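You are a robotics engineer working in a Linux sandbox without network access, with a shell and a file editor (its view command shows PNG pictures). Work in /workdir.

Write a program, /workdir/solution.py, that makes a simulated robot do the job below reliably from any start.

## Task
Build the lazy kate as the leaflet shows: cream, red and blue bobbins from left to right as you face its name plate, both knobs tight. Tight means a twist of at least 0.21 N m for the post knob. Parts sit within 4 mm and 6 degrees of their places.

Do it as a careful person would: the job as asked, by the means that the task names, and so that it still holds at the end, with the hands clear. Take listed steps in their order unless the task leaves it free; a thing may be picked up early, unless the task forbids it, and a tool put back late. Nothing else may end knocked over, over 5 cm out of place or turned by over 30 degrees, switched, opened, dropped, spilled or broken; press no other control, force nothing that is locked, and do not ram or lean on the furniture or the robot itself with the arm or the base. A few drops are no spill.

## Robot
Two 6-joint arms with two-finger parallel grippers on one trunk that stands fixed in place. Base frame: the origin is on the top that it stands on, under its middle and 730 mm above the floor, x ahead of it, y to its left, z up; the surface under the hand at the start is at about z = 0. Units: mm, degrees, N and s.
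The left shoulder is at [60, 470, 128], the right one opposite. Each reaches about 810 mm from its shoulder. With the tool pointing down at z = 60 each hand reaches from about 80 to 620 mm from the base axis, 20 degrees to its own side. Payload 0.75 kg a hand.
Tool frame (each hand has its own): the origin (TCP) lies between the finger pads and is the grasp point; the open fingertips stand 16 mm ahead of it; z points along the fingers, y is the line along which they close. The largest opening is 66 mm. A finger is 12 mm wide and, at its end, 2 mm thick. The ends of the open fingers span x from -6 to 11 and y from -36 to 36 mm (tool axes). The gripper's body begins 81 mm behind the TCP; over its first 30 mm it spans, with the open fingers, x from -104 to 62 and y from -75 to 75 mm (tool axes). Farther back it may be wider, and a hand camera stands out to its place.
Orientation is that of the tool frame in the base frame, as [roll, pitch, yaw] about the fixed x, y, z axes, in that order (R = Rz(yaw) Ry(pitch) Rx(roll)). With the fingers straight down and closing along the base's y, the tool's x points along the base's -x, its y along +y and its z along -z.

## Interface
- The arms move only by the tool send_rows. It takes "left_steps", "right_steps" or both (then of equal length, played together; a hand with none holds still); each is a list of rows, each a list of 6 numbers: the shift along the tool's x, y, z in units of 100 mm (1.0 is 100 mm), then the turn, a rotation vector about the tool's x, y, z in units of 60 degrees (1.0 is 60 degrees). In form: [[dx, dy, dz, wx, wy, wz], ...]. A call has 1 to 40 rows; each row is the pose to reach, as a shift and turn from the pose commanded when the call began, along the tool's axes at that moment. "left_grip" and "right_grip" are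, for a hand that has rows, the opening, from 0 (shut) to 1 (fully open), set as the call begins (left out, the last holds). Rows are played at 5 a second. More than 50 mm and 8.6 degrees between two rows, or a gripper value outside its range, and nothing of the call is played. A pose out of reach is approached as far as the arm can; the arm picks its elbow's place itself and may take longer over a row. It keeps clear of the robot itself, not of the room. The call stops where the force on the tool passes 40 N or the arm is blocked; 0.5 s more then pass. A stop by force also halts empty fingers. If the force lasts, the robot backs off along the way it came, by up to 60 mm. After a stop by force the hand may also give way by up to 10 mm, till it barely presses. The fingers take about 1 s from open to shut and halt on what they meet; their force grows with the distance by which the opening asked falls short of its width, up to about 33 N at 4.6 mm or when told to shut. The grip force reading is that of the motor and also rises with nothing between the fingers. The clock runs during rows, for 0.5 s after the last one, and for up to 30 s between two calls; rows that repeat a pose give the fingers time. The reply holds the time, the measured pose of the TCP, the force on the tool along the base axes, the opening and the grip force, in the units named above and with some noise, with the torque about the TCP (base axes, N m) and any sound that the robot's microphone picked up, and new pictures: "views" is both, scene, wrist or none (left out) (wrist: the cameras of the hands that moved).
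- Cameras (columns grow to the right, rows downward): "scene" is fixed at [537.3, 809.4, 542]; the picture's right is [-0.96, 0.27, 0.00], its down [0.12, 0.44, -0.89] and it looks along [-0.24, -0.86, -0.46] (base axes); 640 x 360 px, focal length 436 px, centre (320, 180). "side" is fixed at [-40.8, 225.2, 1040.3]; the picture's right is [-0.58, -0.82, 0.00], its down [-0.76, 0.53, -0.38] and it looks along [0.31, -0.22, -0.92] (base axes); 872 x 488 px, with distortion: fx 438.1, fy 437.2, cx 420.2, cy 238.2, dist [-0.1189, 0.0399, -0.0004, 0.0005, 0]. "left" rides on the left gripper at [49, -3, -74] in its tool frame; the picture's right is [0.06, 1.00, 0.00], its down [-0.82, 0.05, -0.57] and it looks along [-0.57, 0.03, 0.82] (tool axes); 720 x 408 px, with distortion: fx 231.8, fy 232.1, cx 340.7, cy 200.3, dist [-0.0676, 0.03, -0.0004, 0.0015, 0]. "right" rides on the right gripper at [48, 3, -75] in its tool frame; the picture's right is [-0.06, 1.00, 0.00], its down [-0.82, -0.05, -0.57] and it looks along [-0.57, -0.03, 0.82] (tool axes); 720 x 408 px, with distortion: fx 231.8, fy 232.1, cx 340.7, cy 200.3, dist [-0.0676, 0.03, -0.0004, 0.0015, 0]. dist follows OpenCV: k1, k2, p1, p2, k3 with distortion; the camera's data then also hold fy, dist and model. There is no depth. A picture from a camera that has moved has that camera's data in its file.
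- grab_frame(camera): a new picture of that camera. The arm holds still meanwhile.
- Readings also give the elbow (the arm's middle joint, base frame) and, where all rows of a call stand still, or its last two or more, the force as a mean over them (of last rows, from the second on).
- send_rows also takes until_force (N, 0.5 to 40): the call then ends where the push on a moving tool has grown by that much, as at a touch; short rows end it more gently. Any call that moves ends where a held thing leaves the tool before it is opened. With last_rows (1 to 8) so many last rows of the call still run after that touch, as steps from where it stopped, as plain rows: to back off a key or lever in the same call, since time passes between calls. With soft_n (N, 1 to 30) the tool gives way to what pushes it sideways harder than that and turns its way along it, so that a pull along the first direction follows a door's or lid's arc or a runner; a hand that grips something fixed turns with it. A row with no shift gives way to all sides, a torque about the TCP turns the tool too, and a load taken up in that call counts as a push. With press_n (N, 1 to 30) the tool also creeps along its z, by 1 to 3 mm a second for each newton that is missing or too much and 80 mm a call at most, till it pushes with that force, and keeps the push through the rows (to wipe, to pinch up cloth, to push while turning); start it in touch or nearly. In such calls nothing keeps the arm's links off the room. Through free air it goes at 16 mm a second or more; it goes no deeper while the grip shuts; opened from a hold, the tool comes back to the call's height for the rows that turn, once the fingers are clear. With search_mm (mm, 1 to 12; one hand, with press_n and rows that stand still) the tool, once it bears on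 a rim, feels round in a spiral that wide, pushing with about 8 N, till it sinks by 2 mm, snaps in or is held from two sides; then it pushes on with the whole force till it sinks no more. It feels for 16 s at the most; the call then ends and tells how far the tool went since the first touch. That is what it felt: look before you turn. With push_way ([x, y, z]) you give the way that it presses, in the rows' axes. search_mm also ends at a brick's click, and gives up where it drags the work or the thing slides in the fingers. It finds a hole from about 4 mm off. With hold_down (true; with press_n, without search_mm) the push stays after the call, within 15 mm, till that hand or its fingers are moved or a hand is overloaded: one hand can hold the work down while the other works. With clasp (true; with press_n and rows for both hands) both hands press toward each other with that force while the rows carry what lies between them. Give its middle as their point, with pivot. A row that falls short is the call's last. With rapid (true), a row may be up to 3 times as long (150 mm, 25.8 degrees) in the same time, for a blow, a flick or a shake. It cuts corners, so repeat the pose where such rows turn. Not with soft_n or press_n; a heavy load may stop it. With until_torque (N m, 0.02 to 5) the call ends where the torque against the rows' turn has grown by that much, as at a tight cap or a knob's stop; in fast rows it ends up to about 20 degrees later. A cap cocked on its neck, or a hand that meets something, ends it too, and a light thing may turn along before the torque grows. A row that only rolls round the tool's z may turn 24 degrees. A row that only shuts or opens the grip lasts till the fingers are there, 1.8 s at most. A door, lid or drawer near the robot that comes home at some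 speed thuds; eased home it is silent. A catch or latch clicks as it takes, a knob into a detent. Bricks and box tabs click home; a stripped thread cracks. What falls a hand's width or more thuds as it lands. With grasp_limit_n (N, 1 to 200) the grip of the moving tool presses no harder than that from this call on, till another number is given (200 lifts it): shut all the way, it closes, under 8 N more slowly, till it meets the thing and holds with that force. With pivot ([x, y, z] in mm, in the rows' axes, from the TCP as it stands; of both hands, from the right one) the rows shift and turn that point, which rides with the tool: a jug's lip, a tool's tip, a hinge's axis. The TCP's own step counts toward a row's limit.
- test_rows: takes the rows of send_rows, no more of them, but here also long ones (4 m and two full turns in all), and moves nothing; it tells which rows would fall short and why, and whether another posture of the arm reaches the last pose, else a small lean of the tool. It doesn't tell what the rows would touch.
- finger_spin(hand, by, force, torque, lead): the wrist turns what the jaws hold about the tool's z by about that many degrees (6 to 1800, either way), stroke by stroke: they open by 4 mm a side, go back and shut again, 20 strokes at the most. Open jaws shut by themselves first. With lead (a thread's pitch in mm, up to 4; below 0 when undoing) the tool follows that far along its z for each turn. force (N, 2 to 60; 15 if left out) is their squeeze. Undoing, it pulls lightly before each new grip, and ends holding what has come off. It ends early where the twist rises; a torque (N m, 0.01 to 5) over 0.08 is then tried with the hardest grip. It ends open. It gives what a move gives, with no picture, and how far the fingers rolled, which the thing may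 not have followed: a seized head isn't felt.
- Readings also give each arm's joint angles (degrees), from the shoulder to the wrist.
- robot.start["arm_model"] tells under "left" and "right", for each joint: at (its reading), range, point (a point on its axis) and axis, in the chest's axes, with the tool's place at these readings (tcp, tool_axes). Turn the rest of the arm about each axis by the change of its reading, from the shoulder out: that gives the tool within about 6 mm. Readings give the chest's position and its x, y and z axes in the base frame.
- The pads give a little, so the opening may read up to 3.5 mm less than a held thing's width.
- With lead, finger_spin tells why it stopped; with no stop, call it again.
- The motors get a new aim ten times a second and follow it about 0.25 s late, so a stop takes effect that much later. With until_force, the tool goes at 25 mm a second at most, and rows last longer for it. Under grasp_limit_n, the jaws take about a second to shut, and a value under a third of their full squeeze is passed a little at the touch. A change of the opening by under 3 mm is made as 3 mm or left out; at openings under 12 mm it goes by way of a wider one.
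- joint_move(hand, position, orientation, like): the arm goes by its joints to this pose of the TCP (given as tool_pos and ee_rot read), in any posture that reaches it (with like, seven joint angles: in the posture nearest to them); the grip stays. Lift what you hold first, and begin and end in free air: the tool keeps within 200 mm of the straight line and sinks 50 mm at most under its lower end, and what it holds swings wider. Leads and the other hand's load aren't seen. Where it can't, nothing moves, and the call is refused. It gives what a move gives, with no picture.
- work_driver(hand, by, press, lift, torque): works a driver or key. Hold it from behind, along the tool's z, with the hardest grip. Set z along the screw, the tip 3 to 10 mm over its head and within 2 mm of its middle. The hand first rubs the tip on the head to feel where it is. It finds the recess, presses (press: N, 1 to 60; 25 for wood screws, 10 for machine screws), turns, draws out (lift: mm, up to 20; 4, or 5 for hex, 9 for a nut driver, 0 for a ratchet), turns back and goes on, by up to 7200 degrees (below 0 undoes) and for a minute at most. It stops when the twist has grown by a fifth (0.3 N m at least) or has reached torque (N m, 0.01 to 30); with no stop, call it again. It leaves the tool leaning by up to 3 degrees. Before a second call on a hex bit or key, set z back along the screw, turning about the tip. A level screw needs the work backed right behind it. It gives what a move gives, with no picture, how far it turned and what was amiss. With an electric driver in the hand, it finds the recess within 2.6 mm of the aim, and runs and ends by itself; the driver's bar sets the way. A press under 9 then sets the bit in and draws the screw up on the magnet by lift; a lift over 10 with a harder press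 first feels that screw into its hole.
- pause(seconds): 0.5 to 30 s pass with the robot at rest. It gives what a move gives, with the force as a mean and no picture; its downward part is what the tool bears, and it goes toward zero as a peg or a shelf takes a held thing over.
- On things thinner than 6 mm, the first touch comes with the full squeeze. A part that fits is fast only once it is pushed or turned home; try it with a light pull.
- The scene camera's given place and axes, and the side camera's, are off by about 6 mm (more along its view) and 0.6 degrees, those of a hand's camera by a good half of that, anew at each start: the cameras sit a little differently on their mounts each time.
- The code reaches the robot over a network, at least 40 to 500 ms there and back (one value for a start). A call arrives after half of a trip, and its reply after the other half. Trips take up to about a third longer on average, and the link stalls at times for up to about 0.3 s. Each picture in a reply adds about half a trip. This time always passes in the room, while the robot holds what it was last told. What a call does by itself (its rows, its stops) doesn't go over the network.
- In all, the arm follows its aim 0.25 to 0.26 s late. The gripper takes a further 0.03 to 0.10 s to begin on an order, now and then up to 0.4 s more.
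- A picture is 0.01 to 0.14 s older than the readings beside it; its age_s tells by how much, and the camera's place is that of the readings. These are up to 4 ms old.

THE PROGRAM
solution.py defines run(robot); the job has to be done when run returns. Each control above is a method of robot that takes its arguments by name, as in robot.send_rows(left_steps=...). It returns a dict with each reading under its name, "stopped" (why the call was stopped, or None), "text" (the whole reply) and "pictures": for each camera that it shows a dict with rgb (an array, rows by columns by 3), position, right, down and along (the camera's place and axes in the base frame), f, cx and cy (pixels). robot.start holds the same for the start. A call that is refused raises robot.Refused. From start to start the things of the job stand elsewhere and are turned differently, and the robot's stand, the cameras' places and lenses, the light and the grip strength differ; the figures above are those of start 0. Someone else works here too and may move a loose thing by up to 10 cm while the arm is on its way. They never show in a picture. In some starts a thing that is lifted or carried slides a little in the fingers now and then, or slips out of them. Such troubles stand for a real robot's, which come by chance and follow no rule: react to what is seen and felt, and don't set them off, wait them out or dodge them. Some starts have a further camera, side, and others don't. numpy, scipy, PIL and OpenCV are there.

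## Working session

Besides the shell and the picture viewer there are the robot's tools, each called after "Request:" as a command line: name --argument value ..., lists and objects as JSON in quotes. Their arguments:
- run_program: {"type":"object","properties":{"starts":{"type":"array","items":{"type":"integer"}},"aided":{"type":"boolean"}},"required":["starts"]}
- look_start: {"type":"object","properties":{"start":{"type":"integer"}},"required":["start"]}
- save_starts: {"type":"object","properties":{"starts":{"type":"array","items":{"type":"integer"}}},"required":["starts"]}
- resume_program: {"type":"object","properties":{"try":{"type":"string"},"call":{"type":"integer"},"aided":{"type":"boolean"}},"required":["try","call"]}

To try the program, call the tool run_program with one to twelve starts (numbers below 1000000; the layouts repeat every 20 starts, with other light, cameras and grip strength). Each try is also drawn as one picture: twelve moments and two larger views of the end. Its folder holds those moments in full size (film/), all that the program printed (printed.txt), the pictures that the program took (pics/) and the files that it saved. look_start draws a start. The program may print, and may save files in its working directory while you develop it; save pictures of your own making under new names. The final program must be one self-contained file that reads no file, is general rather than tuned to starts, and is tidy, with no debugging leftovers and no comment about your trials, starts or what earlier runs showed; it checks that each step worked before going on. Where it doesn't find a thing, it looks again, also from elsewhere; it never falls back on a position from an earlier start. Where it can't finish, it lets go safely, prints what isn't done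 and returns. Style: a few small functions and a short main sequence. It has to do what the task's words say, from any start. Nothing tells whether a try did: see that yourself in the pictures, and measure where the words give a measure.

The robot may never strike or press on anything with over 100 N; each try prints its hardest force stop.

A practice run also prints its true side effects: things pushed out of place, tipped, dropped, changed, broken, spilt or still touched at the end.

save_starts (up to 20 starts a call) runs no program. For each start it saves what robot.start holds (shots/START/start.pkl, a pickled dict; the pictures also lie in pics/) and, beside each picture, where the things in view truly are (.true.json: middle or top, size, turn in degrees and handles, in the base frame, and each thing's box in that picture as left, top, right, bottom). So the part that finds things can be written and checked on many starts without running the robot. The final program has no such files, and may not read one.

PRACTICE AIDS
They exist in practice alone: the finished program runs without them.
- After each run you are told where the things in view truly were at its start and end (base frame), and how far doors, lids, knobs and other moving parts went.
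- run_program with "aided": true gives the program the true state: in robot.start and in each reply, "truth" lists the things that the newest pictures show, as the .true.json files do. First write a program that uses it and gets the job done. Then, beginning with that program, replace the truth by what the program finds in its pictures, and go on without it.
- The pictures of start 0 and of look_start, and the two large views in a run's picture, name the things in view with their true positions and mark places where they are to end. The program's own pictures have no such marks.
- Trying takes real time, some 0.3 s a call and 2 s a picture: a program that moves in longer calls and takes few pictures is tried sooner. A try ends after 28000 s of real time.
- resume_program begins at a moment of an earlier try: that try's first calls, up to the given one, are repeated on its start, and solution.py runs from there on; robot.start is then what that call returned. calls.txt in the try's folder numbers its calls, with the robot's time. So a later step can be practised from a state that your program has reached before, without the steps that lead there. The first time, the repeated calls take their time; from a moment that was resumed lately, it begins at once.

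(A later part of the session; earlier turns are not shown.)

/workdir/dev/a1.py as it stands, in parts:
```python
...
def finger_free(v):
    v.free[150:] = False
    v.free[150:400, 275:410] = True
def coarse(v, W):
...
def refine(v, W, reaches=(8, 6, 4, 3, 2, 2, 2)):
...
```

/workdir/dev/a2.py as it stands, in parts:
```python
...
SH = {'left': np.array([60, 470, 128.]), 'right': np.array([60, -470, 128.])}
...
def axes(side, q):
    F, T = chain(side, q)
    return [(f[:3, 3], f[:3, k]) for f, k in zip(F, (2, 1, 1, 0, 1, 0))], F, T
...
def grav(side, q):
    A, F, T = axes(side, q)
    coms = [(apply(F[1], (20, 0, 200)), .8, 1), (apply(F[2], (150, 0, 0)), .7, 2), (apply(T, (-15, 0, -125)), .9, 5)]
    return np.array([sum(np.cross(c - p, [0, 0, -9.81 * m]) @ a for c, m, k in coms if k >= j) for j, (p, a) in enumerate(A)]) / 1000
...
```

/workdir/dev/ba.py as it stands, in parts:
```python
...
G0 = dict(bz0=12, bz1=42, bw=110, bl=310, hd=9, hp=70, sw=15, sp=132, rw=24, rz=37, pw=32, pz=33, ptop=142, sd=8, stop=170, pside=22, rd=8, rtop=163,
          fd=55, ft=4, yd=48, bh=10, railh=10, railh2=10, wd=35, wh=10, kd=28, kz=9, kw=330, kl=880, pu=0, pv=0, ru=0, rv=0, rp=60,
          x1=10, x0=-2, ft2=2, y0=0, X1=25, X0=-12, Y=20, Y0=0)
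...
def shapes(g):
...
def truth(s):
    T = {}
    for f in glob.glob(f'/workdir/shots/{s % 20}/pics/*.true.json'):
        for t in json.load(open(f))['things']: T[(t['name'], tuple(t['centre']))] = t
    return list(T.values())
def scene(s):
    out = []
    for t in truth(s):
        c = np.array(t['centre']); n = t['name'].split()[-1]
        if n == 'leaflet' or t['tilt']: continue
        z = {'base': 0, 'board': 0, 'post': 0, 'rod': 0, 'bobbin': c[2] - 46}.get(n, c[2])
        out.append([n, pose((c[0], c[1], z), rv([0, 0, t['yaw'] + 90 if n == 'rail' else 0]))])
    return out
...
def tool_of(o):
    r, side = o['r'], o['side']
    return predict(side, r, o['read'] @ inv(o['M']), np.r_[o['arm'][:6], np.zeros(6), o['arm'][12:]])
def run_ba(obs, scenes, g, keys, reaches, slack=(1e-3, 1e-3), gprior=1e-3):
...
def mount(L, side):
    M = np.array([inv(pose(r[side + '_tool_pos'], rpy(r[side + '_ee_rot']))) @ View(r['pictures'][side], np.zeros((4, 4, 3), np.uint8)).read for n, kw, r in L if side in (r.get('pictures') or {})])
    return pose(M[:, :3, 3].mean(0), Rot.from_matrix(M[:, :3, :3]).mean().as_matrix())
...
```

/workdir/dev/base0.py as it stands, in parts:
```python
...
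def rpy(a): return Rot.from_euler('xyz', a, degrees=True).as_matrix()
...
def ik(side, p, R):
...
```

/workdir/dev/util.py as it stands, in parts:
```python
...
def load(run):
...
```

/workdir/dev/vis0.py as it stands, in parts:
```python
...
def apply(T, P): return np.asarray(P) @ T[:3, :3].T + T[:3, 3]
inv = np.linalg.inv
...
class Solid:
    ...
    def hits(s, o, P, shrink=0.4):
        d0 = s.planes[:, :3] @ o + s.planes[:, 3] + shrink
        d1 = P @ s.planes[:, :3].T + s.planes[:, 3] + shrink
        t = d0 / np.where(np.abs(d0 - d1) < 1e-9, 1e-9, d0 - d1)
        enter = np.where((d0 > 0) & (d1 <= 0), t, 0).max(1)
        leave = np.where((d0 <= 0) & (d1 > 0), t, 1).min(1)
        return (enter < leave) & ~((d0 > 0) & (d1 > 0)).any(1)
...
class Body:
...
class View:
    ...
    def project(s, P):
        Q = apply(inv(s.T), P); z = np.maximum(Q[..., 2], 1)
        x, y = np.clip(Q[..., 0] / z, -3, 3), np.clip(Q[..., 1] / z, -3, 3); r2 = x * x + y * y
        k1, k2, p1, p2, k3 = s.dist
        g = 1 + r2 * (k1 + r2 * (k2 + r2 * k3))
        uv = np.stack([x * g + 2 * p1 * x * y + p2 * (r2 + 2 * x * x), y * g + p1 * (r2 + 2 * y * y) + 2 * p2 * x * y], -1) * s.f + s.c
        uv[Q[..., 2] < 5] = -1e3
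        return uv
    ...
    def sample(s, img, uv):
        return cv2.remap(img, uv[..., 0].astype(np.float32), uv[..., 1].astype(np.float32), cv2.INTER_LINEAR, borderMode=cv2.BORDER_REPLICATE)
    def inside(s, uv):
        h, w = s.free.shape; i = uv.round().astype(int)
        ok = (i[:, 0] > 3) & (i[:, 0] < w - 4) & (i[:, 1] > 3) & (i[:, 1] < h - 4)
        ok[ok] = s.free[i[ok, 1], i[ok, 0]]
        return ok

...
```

View /tmp/a.png

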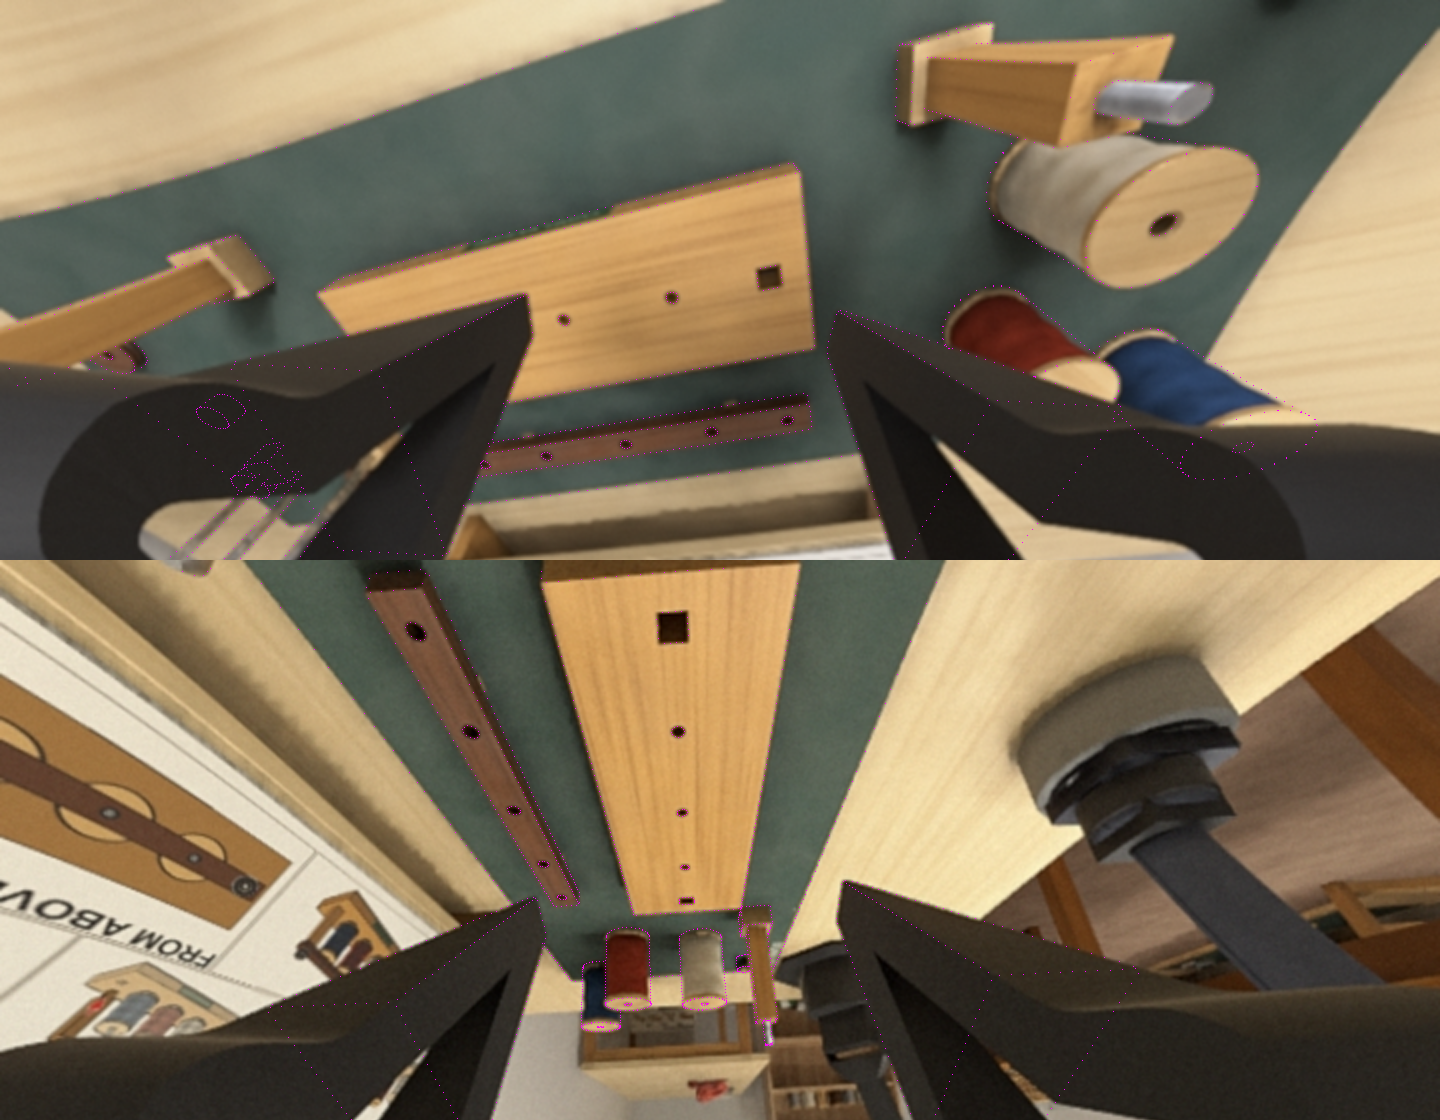

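```bash
cd /workdir/dev; cat > ba2.py <<'E'
from ba import *
import ba
g, arms = pickle.load(open('/tmp/g.pkl', 'rb')); g.update(ft=3, yd=52, fd=55.5, kd=27, Y=22, Y0=4, kz=9); G0.update(g)
obs = []; scenes = []; k = 0
for run, s in (('004_start2', 2), ('004_start10', 10)):
    L = load(run); sc = scene(s); scenes.append(sc)
    for side in ('left', 'right'):
        x = arms[k]; k += 1; M = mount(L, side)
        R = [(r, L[i][2]) for i, (n, kw, r) in enumerate(L[1:]) if side in (r.get('pictures') or {})]
        for r, prev in R[:26] + R[-5:-3]:
            p = r['pictures'][side]; v = View(p, rgb(p)); v.img = cv2.GaussianBlur((v.rgb.astype(np.float32) / 255) ** float(sys.argv[1]) * 255, (0, 0), .6)
            obs.append(dict(v=v, r=r, prev=prev, side=side, arm=x, M=M, read=v.read, scene=sc, slack=np.zeros(6)))
keys = [k for k in G0 if k not in ('ft', 'bw', 'bl', 'bz1')]; g.update(bw=110, bl=310, bz1=42)
run_ba(obs, scenes, g, keys, (5, 4, 3, 2, 2), slack=(2, .3), gprior=1e-3)
out = []
for o in obs:
    q = qof(o['r'], o['side']); AX, F, T = axes(o['side'], q)
    J = np.array([np.r_[np.cross(a, T[:3, 3] - p) * np.pi / 180, a] for p, a in AX]).T
    out.append((q, o['slack'], np.linalg.solve(J, o['slack']), grav(o['side'], q), np.sign(q - qof(o['prev'], o['side'])), o['arm'], tool_of(o)))
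pickle.dump(out, open('/tmp/slack.pkl', 'wb'))
for o in out[:28]: print(o[0].round(0), o[1], o[3][1:5])
E
time python3 ba2.py 2.2
```

```text
res {np.str_('base'): 0.087, np.str_('board'): 0.122, np.str_('bobbin'): 0.326, np.str_('f-1'): 0.067, np.str_('f1'): 0.08, np.str_('knob'): 0.189, np.str_('post'): 0.244, np.str_('rail'): 0.101, np.str_('rod'): 0.182, np.str_('whorl'): 0.204}
bz0=17.37(0.07) hd=8.24(0.02) hp=72.13(0.02) sw=14.92(0.02) sp=132.20(0.02) rw=27.83(0.02) rz=36.51(0.04) pw=33.88(0.03) pz=32.66(0.05) ptop=143.19(0.04) sd=8.08(0.02) stop=169.36(0.05) pside=21.51(0.02) rd=8.07(0.02) rtop=160.45(0.08) fd=55.88(0.04) yd=53.22(0.07) bh=9.83(0.07) railh=10.17(0.07) railh2=9.28(0.08) wd=35.48(0.29) wh=9.90(0.28) kd=23.93(1.10) kz=8.53(0.07) kw=330.94(0.09) kl=882.72(0.25) pu=-0.51(0.04) pv=0.47(0.04) ru=0.27(0.05) rv=-0.80(0.05) rp=60.28(0.03) x1=9.35(0.28) x0=-0.70(0.28) ft2=1.74(0.08) y0=-0.15(0.04) X1=18.40(0.29) X0=-16.48(0.48) Y=22.00(0.41) Y0=4.00(0.20)
[-0.22 -1.03  1.04 -2.19 -2.62  3.94 -0.57  0.18 -0.68 -0.02  0.07  0.11  0.    0.   -0.    0.    0.   -0.  ]
[-0.79 -0.41  0.2   2.26  0.03 -0.94 -0.39 -4.85 -2.    0.16 -0.35 -0.12  0.    0.   -0.   -0.   -0.    0.  ]
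[ 1.28  1.14 -1.75 -0.5   3.98  3.97  0.3   1.98  1.48  0.18 -0.33 -0.4   0.   -0.    0.   -0.   -0.   -0.  ]
[ 1.76 -0.04 -0.36 -3.19 -1.26  6.62  2.97 -2.2  14.8   0.26 -0.17 -0.21  0.    0.   -0.    0.   -0.   -0.  ]
[-56.  -3.  90.  -3.  81.  14.] [-1.26 -0.44  0.85  0.12  0.02  0.05] [4.74 3.94 0.06 0.26]
[-42. -41. 132. -17.  57.  30.] [-2.93  0.73  3.97  0.1  -0.27  0.05] [0.8  4.13 0.21 0.43]
[-52.   8.  81.  -8.  82.  41.] [-0.44  0.87 -0.77  0.01  0.04  0.03] [5.85 3.87 0.17 0.19]
[-63.   4.  84.   3.  90. -50.] [-1.35 -0.48 -0.49 -0.03 -0.09  0.05] [ 5.32  3.78 -0.13  0.1 ]
[-43.   9.  80. -17.  82.  62.] [ 0.34  2.   -0.41 -0.01 -0.01  0.05] [5.87 3.84 0.3  0.16]
[-82.   4.  85.  18.  88. -81.] [-2.81 -2.11 -1.05  0.31 -0.23  0.07] [ 5.26  3.73 -0.33  0.05]
[  5. -21. 116. -38.  89.  98.] [-2.06  5.89  3.09 -0.19 -0.43  0.12] [ 2.41  3.61  0.51 -0.07]
[-28. -22. 120. -35.  63.  68.] [-0.43  2.53  2.49 -0.11 -0.3   0.11] [2.64 3.91 0.42 0.19]
[-66.  14.  73.   4.  92. -65.] [-0.93 -0.27 -1.64 -0.02 -0.17  0.03] [ 6.3   3.74 -0.16  0.07]
[-79.  34.  39.  13. 106. -81.] [-1.14 -0.11 -3.78  0.15 -0.25  0.03] [ 7.92  3.53 -0.26  0.04]
[-66.  25.  53.   1. 102. -42.] [-0.5  -0.11 -2.35 -0.11 -0.08  0.03] [ 7.31  3.69 -0.1   0.1 ]
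[-62.  14.  70.   0.  92.  -1.] [-0.75 -0.66 -1.4   0.01  0.07  0.06] [ 6.4   3.84 -0.01  0.19]
[-26. -10. 104. -25.  77.  74.] [-0.15  3.    1.58 -0.16 -0.13  0.05] [3.82 3.8  0.39 0.11]
[-73.  -3.  90.  10.  85. -48.] [-2.56 -1.97 -0.23  0.15 -0.14  0.03] [ 4.63  3.86 -0.21  0.19]
[-73.  23.  57.   7.  98. -66.] [-0.77 -0.3  -2.51  0.03 -0.19  0.02] [ 7.12  3.7  -0.2   0.09]
[-36. -30. 121. -24.  63.  46.] [-1.38  1.75  3.15 -0.05 -0.27  0.04] [1.85 4.05 0.31 0.34]
[-59.  -4.  93.  -0.  79.   2.] [-1.01  1.01  0.52 -0.02  0.06 -0.01] [4.55 3.95 0.01 0.27]
[-64.   9.  81.   2.  82. -13.] [-0.71 -0.45 -1.44  0.03 -0.04 -0.  ] [ 5.95  3.91 -0.05  0.23]
[-56.   7.  82.  -1.  86.  17.] [-0.69  0.03 -0.76  0.    0.11  0.05] [5.67 3.86 0.05 0.18]
[-47.   8.  82. -13.  80.  54.] [ 0.03  1.36 -0.35  0.01 -0.01  0.05] [5.83 3.87 0.25 0.18]
[-61.  27.  46.  -2. 112. -20.] [-0.55 -0.05 -2.49 -0.08  0.14  0.17] [ 7.4   3.58 -0.02  0.07]
[ -8. -46. 137. -38.  72.  70.] [-2.5   3.22  4.84 -0.1  -0.35  0.09] [0.14 3.91 0.47 0.18]
[-46.  -4.  96.  -7.  80.  40.] [-0.82  0.86  0.36 -0.    0.11  0.04] [4.54 3.87 0.16 0.19]
[-59.  -3.  92.   2.  85. -16.] [-1.2  -0.18  0.42 -0.03  0.14  0.05] [ 4.68  3.86 -0.06  0.19]
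[-69.   4.  85.   7.  84. -43.] [-1.3  -1.15 -0.75  0.1  -0.09  0.03] [ 5.41  3.85 -0.16  0.18]
[-40.   7.  76. -16.  90.  67.] [ 0.45  1.98 -0.17 -0.    0.1   0.03] [5.68 3.78 0.29 0.13]
[-58.  10.  79.  -0.  77.   2.] [-0.06  0.86 -0.73  0.06 -0.04  0.01] [6.1  3.98 0.01 0.3 ]
[-58.  10.  79.  -0.  77.   2.] [-0.15  0.9  -0.71  0.04 -0.06  0.02] [6.1  3.98 0.01 0.3 ]
real	0m37.310s
user	0m35.278s
sys	0m0.738s
```

```bash
cd /workdir/dev; cat > reg.py <<'E'
from a2 import *
out = pickle.load(open('/tmp/slack.pkl', 'rb'))
def feats(side, o):
    q, sl, dq, gv, sg, arm, Tt = o; AX, F, T = axes(side, q); c = T[:3, 3]
    rot = lambda p, a: np.r_[np.cross(a, c - p) * np.pi / 180, a]; tr = lambda a: np.r_[a, 0, 0, 0]
    J = [rot(p, a) for p, a in AX]
    return dict(off=J, mount=[tr(T[:3, k]) for k in range(3)] + [rot(c, T[:3, k]) for k in range(2)],
      grav=[J[j] * gv[j] for j in (1, 2, 3, 4)], g1=[J[1] * gv[1]], g2=[J[2] * gv[2]], gain=[J[j] * q[j] / 57 for j in range(6)],
      basep=[tr(e) for e in np.eye(3)], baser=[rot(SH[side], e) for e in np.eye(3)[:2]], links=[tr(F[1][:3, 2]), tr(F[2][:3, 0])],
      back=[J[j] * sg[j] for j in range(6)], gsign=[J[j] * np.sign(gv[j]) for j in (3, 4)], sagz=[tr([0, 0, 1]) * gv[1]])
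W = np.array([1 / .3] * 3 + [1 / .05] * 3)
for groups in (['off'], ['off', 'mount'], ['off', 'mount', 'g1'], ['off', 'mount', 'grav'], ['off', 'mount', 'basep'], ['off', 'mount', 'baser'], ['off', 'mount', 'links'], ['off', 'mount', 'gain'], ['off', 'mount', 'back'], ['off', 'mount', 'basep', 'baser'], ['off', 'mount', 'basep', 'g1'], ['off', 'mount', 'basep', 'grav'],['off', 'mount', 'basep', 'grav', 'back'], ['off', 'mount', 'basep', 'baser', 'grav', 'links', 'gain']):
    line = []
    for k in range(4):
        side = ('left', 'right')[k % 2]; D = out[28 * k:28 * k + 28]
        A = np.vstack([np.array([f for g in groups for f in feats(side, o)[g]]).T * W[:, None] for o in D]); y = np.concatenate([o[1] * W for o in D])
        x = np.linalg.solve(A.T @ A + np.eye(A.shape[1]) * .01, A.T @ y); r = ((y - A @ x).reshape(-1, 6) / W)
        line.append(f'{r[:, :3].std():.2f}/{r[:, 3:].std():.3f}')
        if groups[2:] in (['basep', 'grav'], ['basep', 'g1']): print('     ', x)
    print(groups[2:], line)
E
python3 reg.py
```

```text
[] ['1.72/0.124', '0.69/0.060', '1.68/0.186', '0.90/0.108']
[] ['1.34/0.105', '0.43/0.049', '1.20/0.127', '0.72/0.088']
['g1'] ['0.94/0.116', '0.42/0.051', '0.89/0.138', '0.71/0.086']
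['grav'] ['0.94/0.111', '0.42/0.049', '0.92/0.129', '0.63/0.069']
['basep'] ['0.34/0.048', '0.25/0.045', '0.29/0.076', '0.44/0.083']
['baser'] ['1.03/0.063', '0.41/0.035', '0.91/0.072', '0.70/0.068']
['links'] ['0.70/0.100', '0.29/0.049', '0.67/0.124', '0.71/0.088']
['gain'] ['0.82/0.109', '0.35/0.058', '0.81/0.124', '0.64/0.068']
['back'] ['1.26/0.103', '0.42/0.050', '1.14/0.126', '0.71/0.087']
['basep', 'baser'] ['0.26/0.035', '0.22/0.025', '0.19/0.033', '0.23/0.026']
      [ 0.92  1.11 -1.07  0.02  0.05  0.87 -0.25  0.42 -1.13  0.18 -0.16 -9.67  1.03  0.78  0.01]
      [ 0.11  0.42 -0.26 -0.   -0.06  0.1  -0.51 -0.73 -2.29  0.   -0.07 -0.54 -1.61 -1.01 -0.01]
      [-1.12 -1.29  1.41  0.07 -0.34 -1.05 -0.71  0.09 -1.06 -0.05  0.14 10.28 -0.48 -1.48  0.01]
      [-0.52 -0.1   0.01 -0.06 -0.   -0.48 -0.23  0.02 -1.59 -0.17  0.1  -3.77  2.49 -1.76  0.01]
['basep', 'g1'] ['0.33/0.048', '0.23/0.044', '0.29/0.075', '0.44/0.081']
      [ 0.92  1.12 -1.    0.05  0.01  0.88 -0.09  0.5  -1.47  0.19 -0.08 -9.81  0.98  0.23  0.01 -0.03 -0.33  0.18]
      [ 0.1   0.5  -0.33 -0.02 -0.04  0.1  -0.35 -0.78 -3.09 -0.01  0.05 -0.73 -1.6  -2.01 -0.02  0.01 -0.43 -0.39]
      [-1.14 -1.32  1.43  0.02 -0.31 -1.08 -1.14 -0.03 -0.07 -0.07 -0.08 10.66 -0.34  0.02  0.02  0.02  0.81  0.14]
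      [-0.57 -0.07  0.94  0.01  0.02 -0.54 -0.61  0.   -1.04 -0.13 -0.09 -3.74  2.73 -0.74  0.   -0.21  0.93  0.14]
['basep', 'grav'] ['0.33/0.039', '0.23/0.029', '0.29/0.055', '0.35/0.051']
['basep', 'grav', 'back'] ['0.32/0.039', '0.23/0.028', '0.29/0.055', '0.34/0.051']
['basep', 'baser', 'grav', 'links', 'gain'] ['0.25/0.033', '0.18/0.025', '0.18/0.029', '0.18/0.023']
```

```bash
cd /workdir/dev
cat > col.py <<'E'
from ba import *
import os
g, _ = pickle.load(open('/tmp/g.pkl', 'rb')); g.update(ft=3, yd=52, fd=55.5, kd=27, Y=22, Y0=4, kz=9, bz0=17); S = shapes(g)
rng = np.random.default_rng(0); out = []
for s in sorted(int(d) for d in os.listdir('../shots')):
    st = pickle.load(open(f'../shots/{s}/start.pkl', 'rb')); sc = scene(s); tr = [t for t in truth(s) if not t['tilt'] and 'leaflet' not in t['name']]
    B = [Body(b[0], S[b[0]][0], b[1], S[b[0]][1]) for b in sc]; W = [[b for b in B if b.name == n][0] for n in ('base', 'board')]
    for side in ('left', 'right'):
        p = st['pictures'][side]; v = View(p, p['rgb']); finger_free(v); coarse(v, W); q = refine(v, W)
        if q[0] > .35: continue
        v.free[140:, :300] = False; v.free[140:, 390:] = False; C = {}
        for b, t in zip(B, tr):
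            n = 300; a = rng.uniform(0, 6.283, n); u, w = rng.uniform(-1, 1, (2, n)); cs = lambda r, z: np.c_[r * np.cos(a), r * np.sin(a), z + 0 * a]
            sets = {'board': [('green', np.c_[u * 150, w * 420, 9 + 0 * u]), ('table', np.c_[-200 + u * 20, w * 300, 0 * u])], 'base': [('wood', np.c_[np.sign(u) * 30 + u * 15, w * 140, 42 + 0 * u])], 'rail': [('rail', np.c_[u * 7, np.sign(w) * 36 + w * 20, 7 + 0 * u])],
                    'whorl': [('whorl', cs(11, 5))], 'knob': [('knob', cs(10.5, 9))], 'bobbin': [('flange', cs(16, 92)), (t['name'].split()[0], cs(26.1, 46 + 35 * u))], 'post': [('post', np.c_[np.sign(u) * 11.1, w * 6, 90 + 40 * u])], 'rod': [('steel', cs(4.1, 100 + 40 * u))]}[b.name]
            for name, P in sets:
                P = apply(b.T, P); P = P[v.inside(v.project(P))]
                for o in B:
                    for sol in o.solids:
                        if len(P): P = P[~sol.hits(apply(inv(o.T), v.T[:3, 3]), apply(inv(o.T), P), .2)]
                if len(P) > 20: C.setdefault(name, []).append(v.sample(v.img, v.project(P)[None])[0])
        C['finger'] = [v.img[300:380, 10:100].reshape(-1, 3)[::30]]
        out.append((s, side, {k: np.vstack(c) for k, c in C.items()}))
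pickle.dump(out, open('/tmp/col.pkl', 'wb'))
def f(c): c = np.log(c + 4); return np.c_[c[:, 0] - c[:, 1], c[:, 2] - c[:, 1], c[:, 1]]
print(len(out))
for name in ('green', 'table', 'wood', 'flange', 'post', 'rail', 'whorl', 'knob', 'finger', 'cream', 'red', 'blue', 'steel'):
    M = np.array([np.median(f(C[name]), 0) for s, side, C in out if name in C]); R = np.vstack([f(C[name]) - np.median(f(C['green']), 0) for s, side, C in out if name in C])
    print(f'{name:7}', len(M), 'abs', np.percentile(M, [2, 50, 98], axis=0).T.ravel(), ' rel', np.percentile(R, [5, 50, 95], axis=0).T.ravel())
E
time python3 col.py
```

```text
65
green   65 abs [-0.17 -0.12 -0.02 -0.23 -0.14 -0.08  4.33  4.56  4.77]  rel [-0.03  0.    0.17 -0.11  0.    0.02 -0.42  0.    0.17]Traceback (most recent call last):
  File "/workdir/dev/col.py", line 28, in <module>
    M = np.array([np.median(f(C[name]), 0) for s, side, C in out if name in C]); R = np.vstack([f(C[name]) - np.median(f(C['green']), 0) for s, side, C in out if name in C])
                                                                                     ~~~~~~~~~^^^^^^^^^^^^^^^^^^^^^^^^^^^^^^^^^^^^^^^^^^^^^^^^^^^^^^^^^^^^^^^^^^^^^^^^^^^^^^^
    return _nx.concatenate(arrs, 0, dtype=dtype, casting=casting)
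           ~~~~~~~~~~~~~~~^^^^^^^^^^^^^^^^^^^^^^^^^^^^^^^^^^^^^^^
ValueError: need at least one array to concatenate

real	0m6.803s
user	0m6.466s
sys	0m0.248s
```

```bash
cd /workdir/dev; sed -i "s/np.c_\[-200 + u \* 20, w \* 300, 0 \* u\]/np.c_[u * 150, np.sign(w) * 480 + w * 20, 0 * u]/" col.py; python3 col.py; python3 - <<'E'
import pickle,numpy as np,cv2
out=pickle.load(open('/tmp/col.pkl','rb'))
def f(c): c = np.log(c + 4); return np.c_[c[:, 0] - c[:, 1], c[:, 2] - c[:, 1], c[:, 1]]
cols=dict(green=(0,160,0),table=(255,255,0),wood=(255,150,0),flange=(255,200,150),post=(200,100,0),rail=(140,60,40),whorl=(255,0,255),knob=(0,255,255),finger=(120,120,120),cream=(255,255,255),red=(255,0,0),blue=(60,60,255))
im=np.zeros((500,1400,3),np.uint8)
for name,c in cols.items():
    R=np.vstack([f(C[name])-np.median(f(C['green']),0) for s,side,C in out if name in C]); R=R[np.random.permutation(len(R))[:1500]]
    for a,b,l in R:
        x=int(200+a*300)
        for xx,y in ((x,int(250-b*230)),(x+700,int(200-l*130))):
            if 0<=y<500 and 0<=xx<1400: im[y,xx]=c
cv2.imwrite('/tmp/a.png',im[:,:,::-1])
E
```

```text
65
green   65 abs [-0.17 -0.12 -0.02 -0.23 -0.14 -0.08  4.33  4.56  4.77]  rel [-0.03  0.    0.17 -0.11  0.    0.02 -0.42  0.    0.17]
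table   64 abs [ 0.03  0.13  0.21 -0.39 -0.29 -0.21  4.81  5.27  5.48]  rel [ 0.17  0.26  0.28 -0.19 -0.16 -0.12  0.51  0.68  0.96]
wood    65 abs [ 0.18  0.25  0.32 -0.58 -0.5  -0.43  5.03  5.22  5.37]  rel [ 0.28  0.37  0.41 -0.4  -0.35 -0.25  0.55  0.65  0.78]
flange  29 abs [ 0.17  0.21  0.26 -0.51 -0.4  -0.33  4.89  5.07  5.35]  rel [ 0.23  0.33  0.36 -0.31 -0.27 -0.2   0.38  0.6   0.89]
post    20 abs [ 0.08  0.27  0.41 -0.68 -0.48 -0.26  4.39  4.68  4.86]  rel [ 0.17  0.39  0.46 -0.53 -0.31 -0.1  -0.02  0.1   0.3 ]
rail    14 abs [ 0.32  0.35  0.46 -0.4  -0.34 -0.27  4.1   4.28  4.62]  rel [ 0.46  0.48  0.5  -0.22 -0.19 -0.16 -0.43 -0.27 -0.  ]
whorl   36 abs [ 0.13  0.37  0.48 -0.45 -0.34 -0.23  4.06  4.49  4.67]  rel [ 0.42  0.49  0.52 -0.24 -0.19 -0.12 -0.38 -0.13  0.02]
knob    30 abs [-0.02  0.04  0.09 -0.24 -0.06  0.01  3.84  4.17  4.75]  rel [ 0.1   0.16  0.24 -0.09  0.08  0.11 -0.6  -0.38 -0.15]
finger  65 abs [ 0.01  0.06  0.18 -0.22 -0.11 -0.04  3.54  3.83  5.23]  rel [ 0.15  0.19  0.23 -0.02  0.03  0.08 -0.95 -0.73  0.66]
cream   30 abs [ 0.04  0.12  0.23 -0.35 -0.23 -0.16  4.56  4.79  4.98]  rel [ 0.16  0.24  0.3  -0.14 -0.1  -0.02 -0.07  0.32  0.74]
red     27 abs [ 0.27  0.96  1.08 -0.64 -0.45 -0.37  3.42  3.66  3.89]  rel [ 0.21  1.1   1.23 -0.54 -0.33 -0.07 -1.39 -0.86 -0.11]
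blue    2 abs [-0.34 -0.31 -0.27  0.26  0.27  0.28  3.95  4.07  4.18]  rel [-0.25 -0.18  0.28 -0.16  0.39  0.47 -0.83 -0.37  0.86]
steel   34 abs [-0.03  0.06  0.17 -0.35 -0.23 -0.16  4.26  4.47  4.7 ]  rel [ 0.06  0.18  0.31 -0.22 -0.09 -0.03 -0.33 -0.11  0.33]
```

View /tmp/a.png

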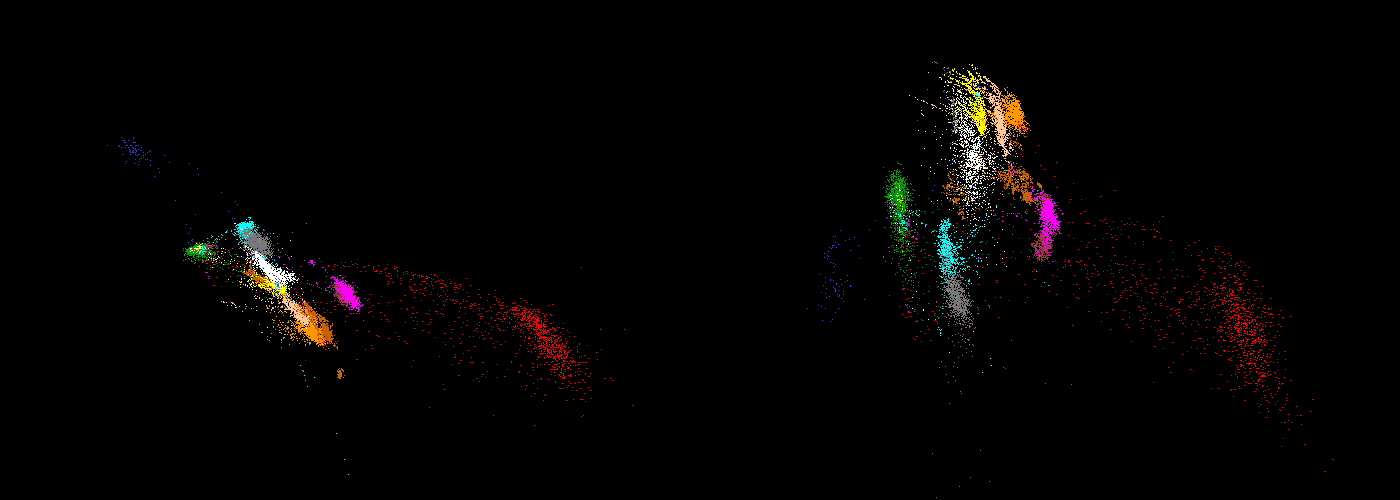

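```bash
cd /workdir/dev; cat > k.py <<'E'
from a2 import *; from util import *
import base0
for run in ('004_start2', '004_start10'):
    L = load(run)
    for side in ('left', 'right'):
        X = []; Y = []; Sg = []; G = []; prev = None; gl = []
        for n, kw, r in L[1:]:
            nt = r['note']
            if nt['side'] != side or np.linalg.norm(r[side + '_tool_pos'] - nt['p']) > 14 or side + '_mean force' not in r: continue
            qc = base0.ik(side, nt['p'], nt['R']); q = base0.ik(side, np.array(r[side + '_tool_pos']), rpy(r[side + '_ee_rot']))
            AX, F, T = axes(side, q)
            tau = [np.cross(a, T[:3, 3] - p) @ r[side + '_mean force'] / 1000 + a @ r[side + '_wrist_torque'] for p, a in AX]
            X.append(q - qc); Y.append(tau); G.append(grav(side, q))
            if side in (r.get('pictures') or {}):
                im = rgb(r['pictures'][side]).astype(float); m = (im[..., 1] > 1.04 * im[..., 0]) & (im[..., 1] > im[..., 2]); gl.append(np.median(im[m], 0))
        X, Y = np.array(X), np.array(Y); print(run, side, len(X), 'green', np.percentile(gl, [0, 50, 100], axis=0).ravel())
        for j in range(6):
            c = np.polyfit(Y[:, j], X[:, j], 1); print('  joint', j, 'Nm/deg %.2f' % (1 / c[0]), 'offset deg %.2f' % c[1], 'corr %.2f' % np.corrcoef(X[:, j], Y[:, j])[0, 1], 'defl', np.percentile(X[:, j], [5, 95]), 'tau', np.percentile(Y[:, j], [5, 95]))
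E
python3 k.py
```

```text
004_start2 left 84 green [63. 73. 67. 72. 83. 76. 83. 95. 87.]
  joint 0 Nm/deg 5.34 offset deg 0.02 corr 0.10 defl [-0.25  0.22] tau [-0.19  0.17]
  joint 1 Nm/deg -1.06 offset deg 0.04 corr -0.43 defl [-0.71  1.  ] tau [-0.3   0.45]
  joint 2 Nm/deg 2.05 offset deg 0.12 corr 0.83 defl [-0.52  0.97] tau [-1.14  1.07]
  joint 3 Nm/deg -34.90 offset deg 0.05 corr -0.01 defl [-0.26  0.46] tau [-0.12  0.07]
  joint 4 Nm/deg -5.24 offset deg 0.04 corr -0.41 defl [-0.38  0.38] tau [-0.8   0.66]
  joint 5 Nm/deg -1.22 offset deg 0.13 corr -0.07 defl [-0.24  0.4 ] tau [-0.04  0.03]
004_start2 right 17 green [ 67.  76.  64.  80.  91.  77.  93. 105.  89.]
  joint 0 Nm/deg 5.93 offset deg 0.01 corr 0.16 defl [-0.25  0.25] tau [-0.18  0.22]
  joint 1 Nm/deg -0.82 offset deg 0.14 corr -0.61 defl [-0.64  0.94] tau [-0.24  0.48]
  joint 2 Nm/deg 3.24 offset deg 0.12 corr 0.64 defl [-0.24  0.79] tau [-0.9   1.11]
  joint 3 Nm/deg 0.51 offset deg -0.06 corr 0.32 defl [-0.22  0.31] tau [-0.03  0.05]
  joint 4 Nm/deg -530.26 offset deg -0.04 corr -0.01 defl [-0.4   0.24] tau [-0.67  0.79]
  joint 5 Nm/deg 0.41 offset deg -0.08 corr 0.26 defl [-0.44  0.32] tau [-0.04  0.04]
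004_start10 left 84 green [ 66.   72.   61.   77.5  85.5  72.5  91.  101.   86. ]
  joint 0 Nm/deg 4.31 offset deg 0.02 corr 0.12 defl [-0.25  0.32] tau [-0.16  0.15]
  joint 1 Nm/deg -1.98 offset deg -0.11 corr -0.22 defl [-0.8   0.82] tau [-0.32  0.41]
  joint 2 Nm/deg 2.77 offset deg 0.23 corr 0.72 defl [-0.31  0.83] tau [-1.02  0.98]
  joint 3 Nm/deg -11.70 offset deg 0.06 corr -0.02 defl [-0.23  0.38] tau [-0.08  0.07]
  joint 4 Nm/deg -7.71 offset deg -0.05 corr -0.22 defl [-0.56  0.32] tau [-0.72  0.6 ]
  joint 5 Nm/deg 2.40 offset deg -0.00 corr 0.03 defl [-0.3  0.3] tau [-0.03  0.03]
004_start10 right 17 green [ 77.  85.  72.  88.  97.  82.  99. 109.  93.]
  joint 0 Nm/deg -8.33 offset deg 0.15 corr -0.09 defl [-0.05  0.33] tau [-0.15  0.18]
  joint 1 Nm/deg -0.89 offset deg 0.27 corr -0.53 defl [-0.49  0.83] tau [-0.13  0.51]
  joint 2 Nm/deg 2.88 offset deg 0.05 corr 0.55 defl [-0.54  0.84] tau [-0.78  1.09]
  joint 3 Nm/deg 0.66 offset deg -0.33 corr 0.29 defl [-0.76  0.14] tau [-0.08  0.09]
  joint 4 Nm/deg -14.33 offset deg -0.00 corr -0.10 defl [-0.55  0.43] tau [-0.51  0.8 ]
  joint 5 Nm/deg 0.38 offset deg -0.05 corr 0.34 defl [-0.41  0.3 ] tau [-0.05  0.03]
```

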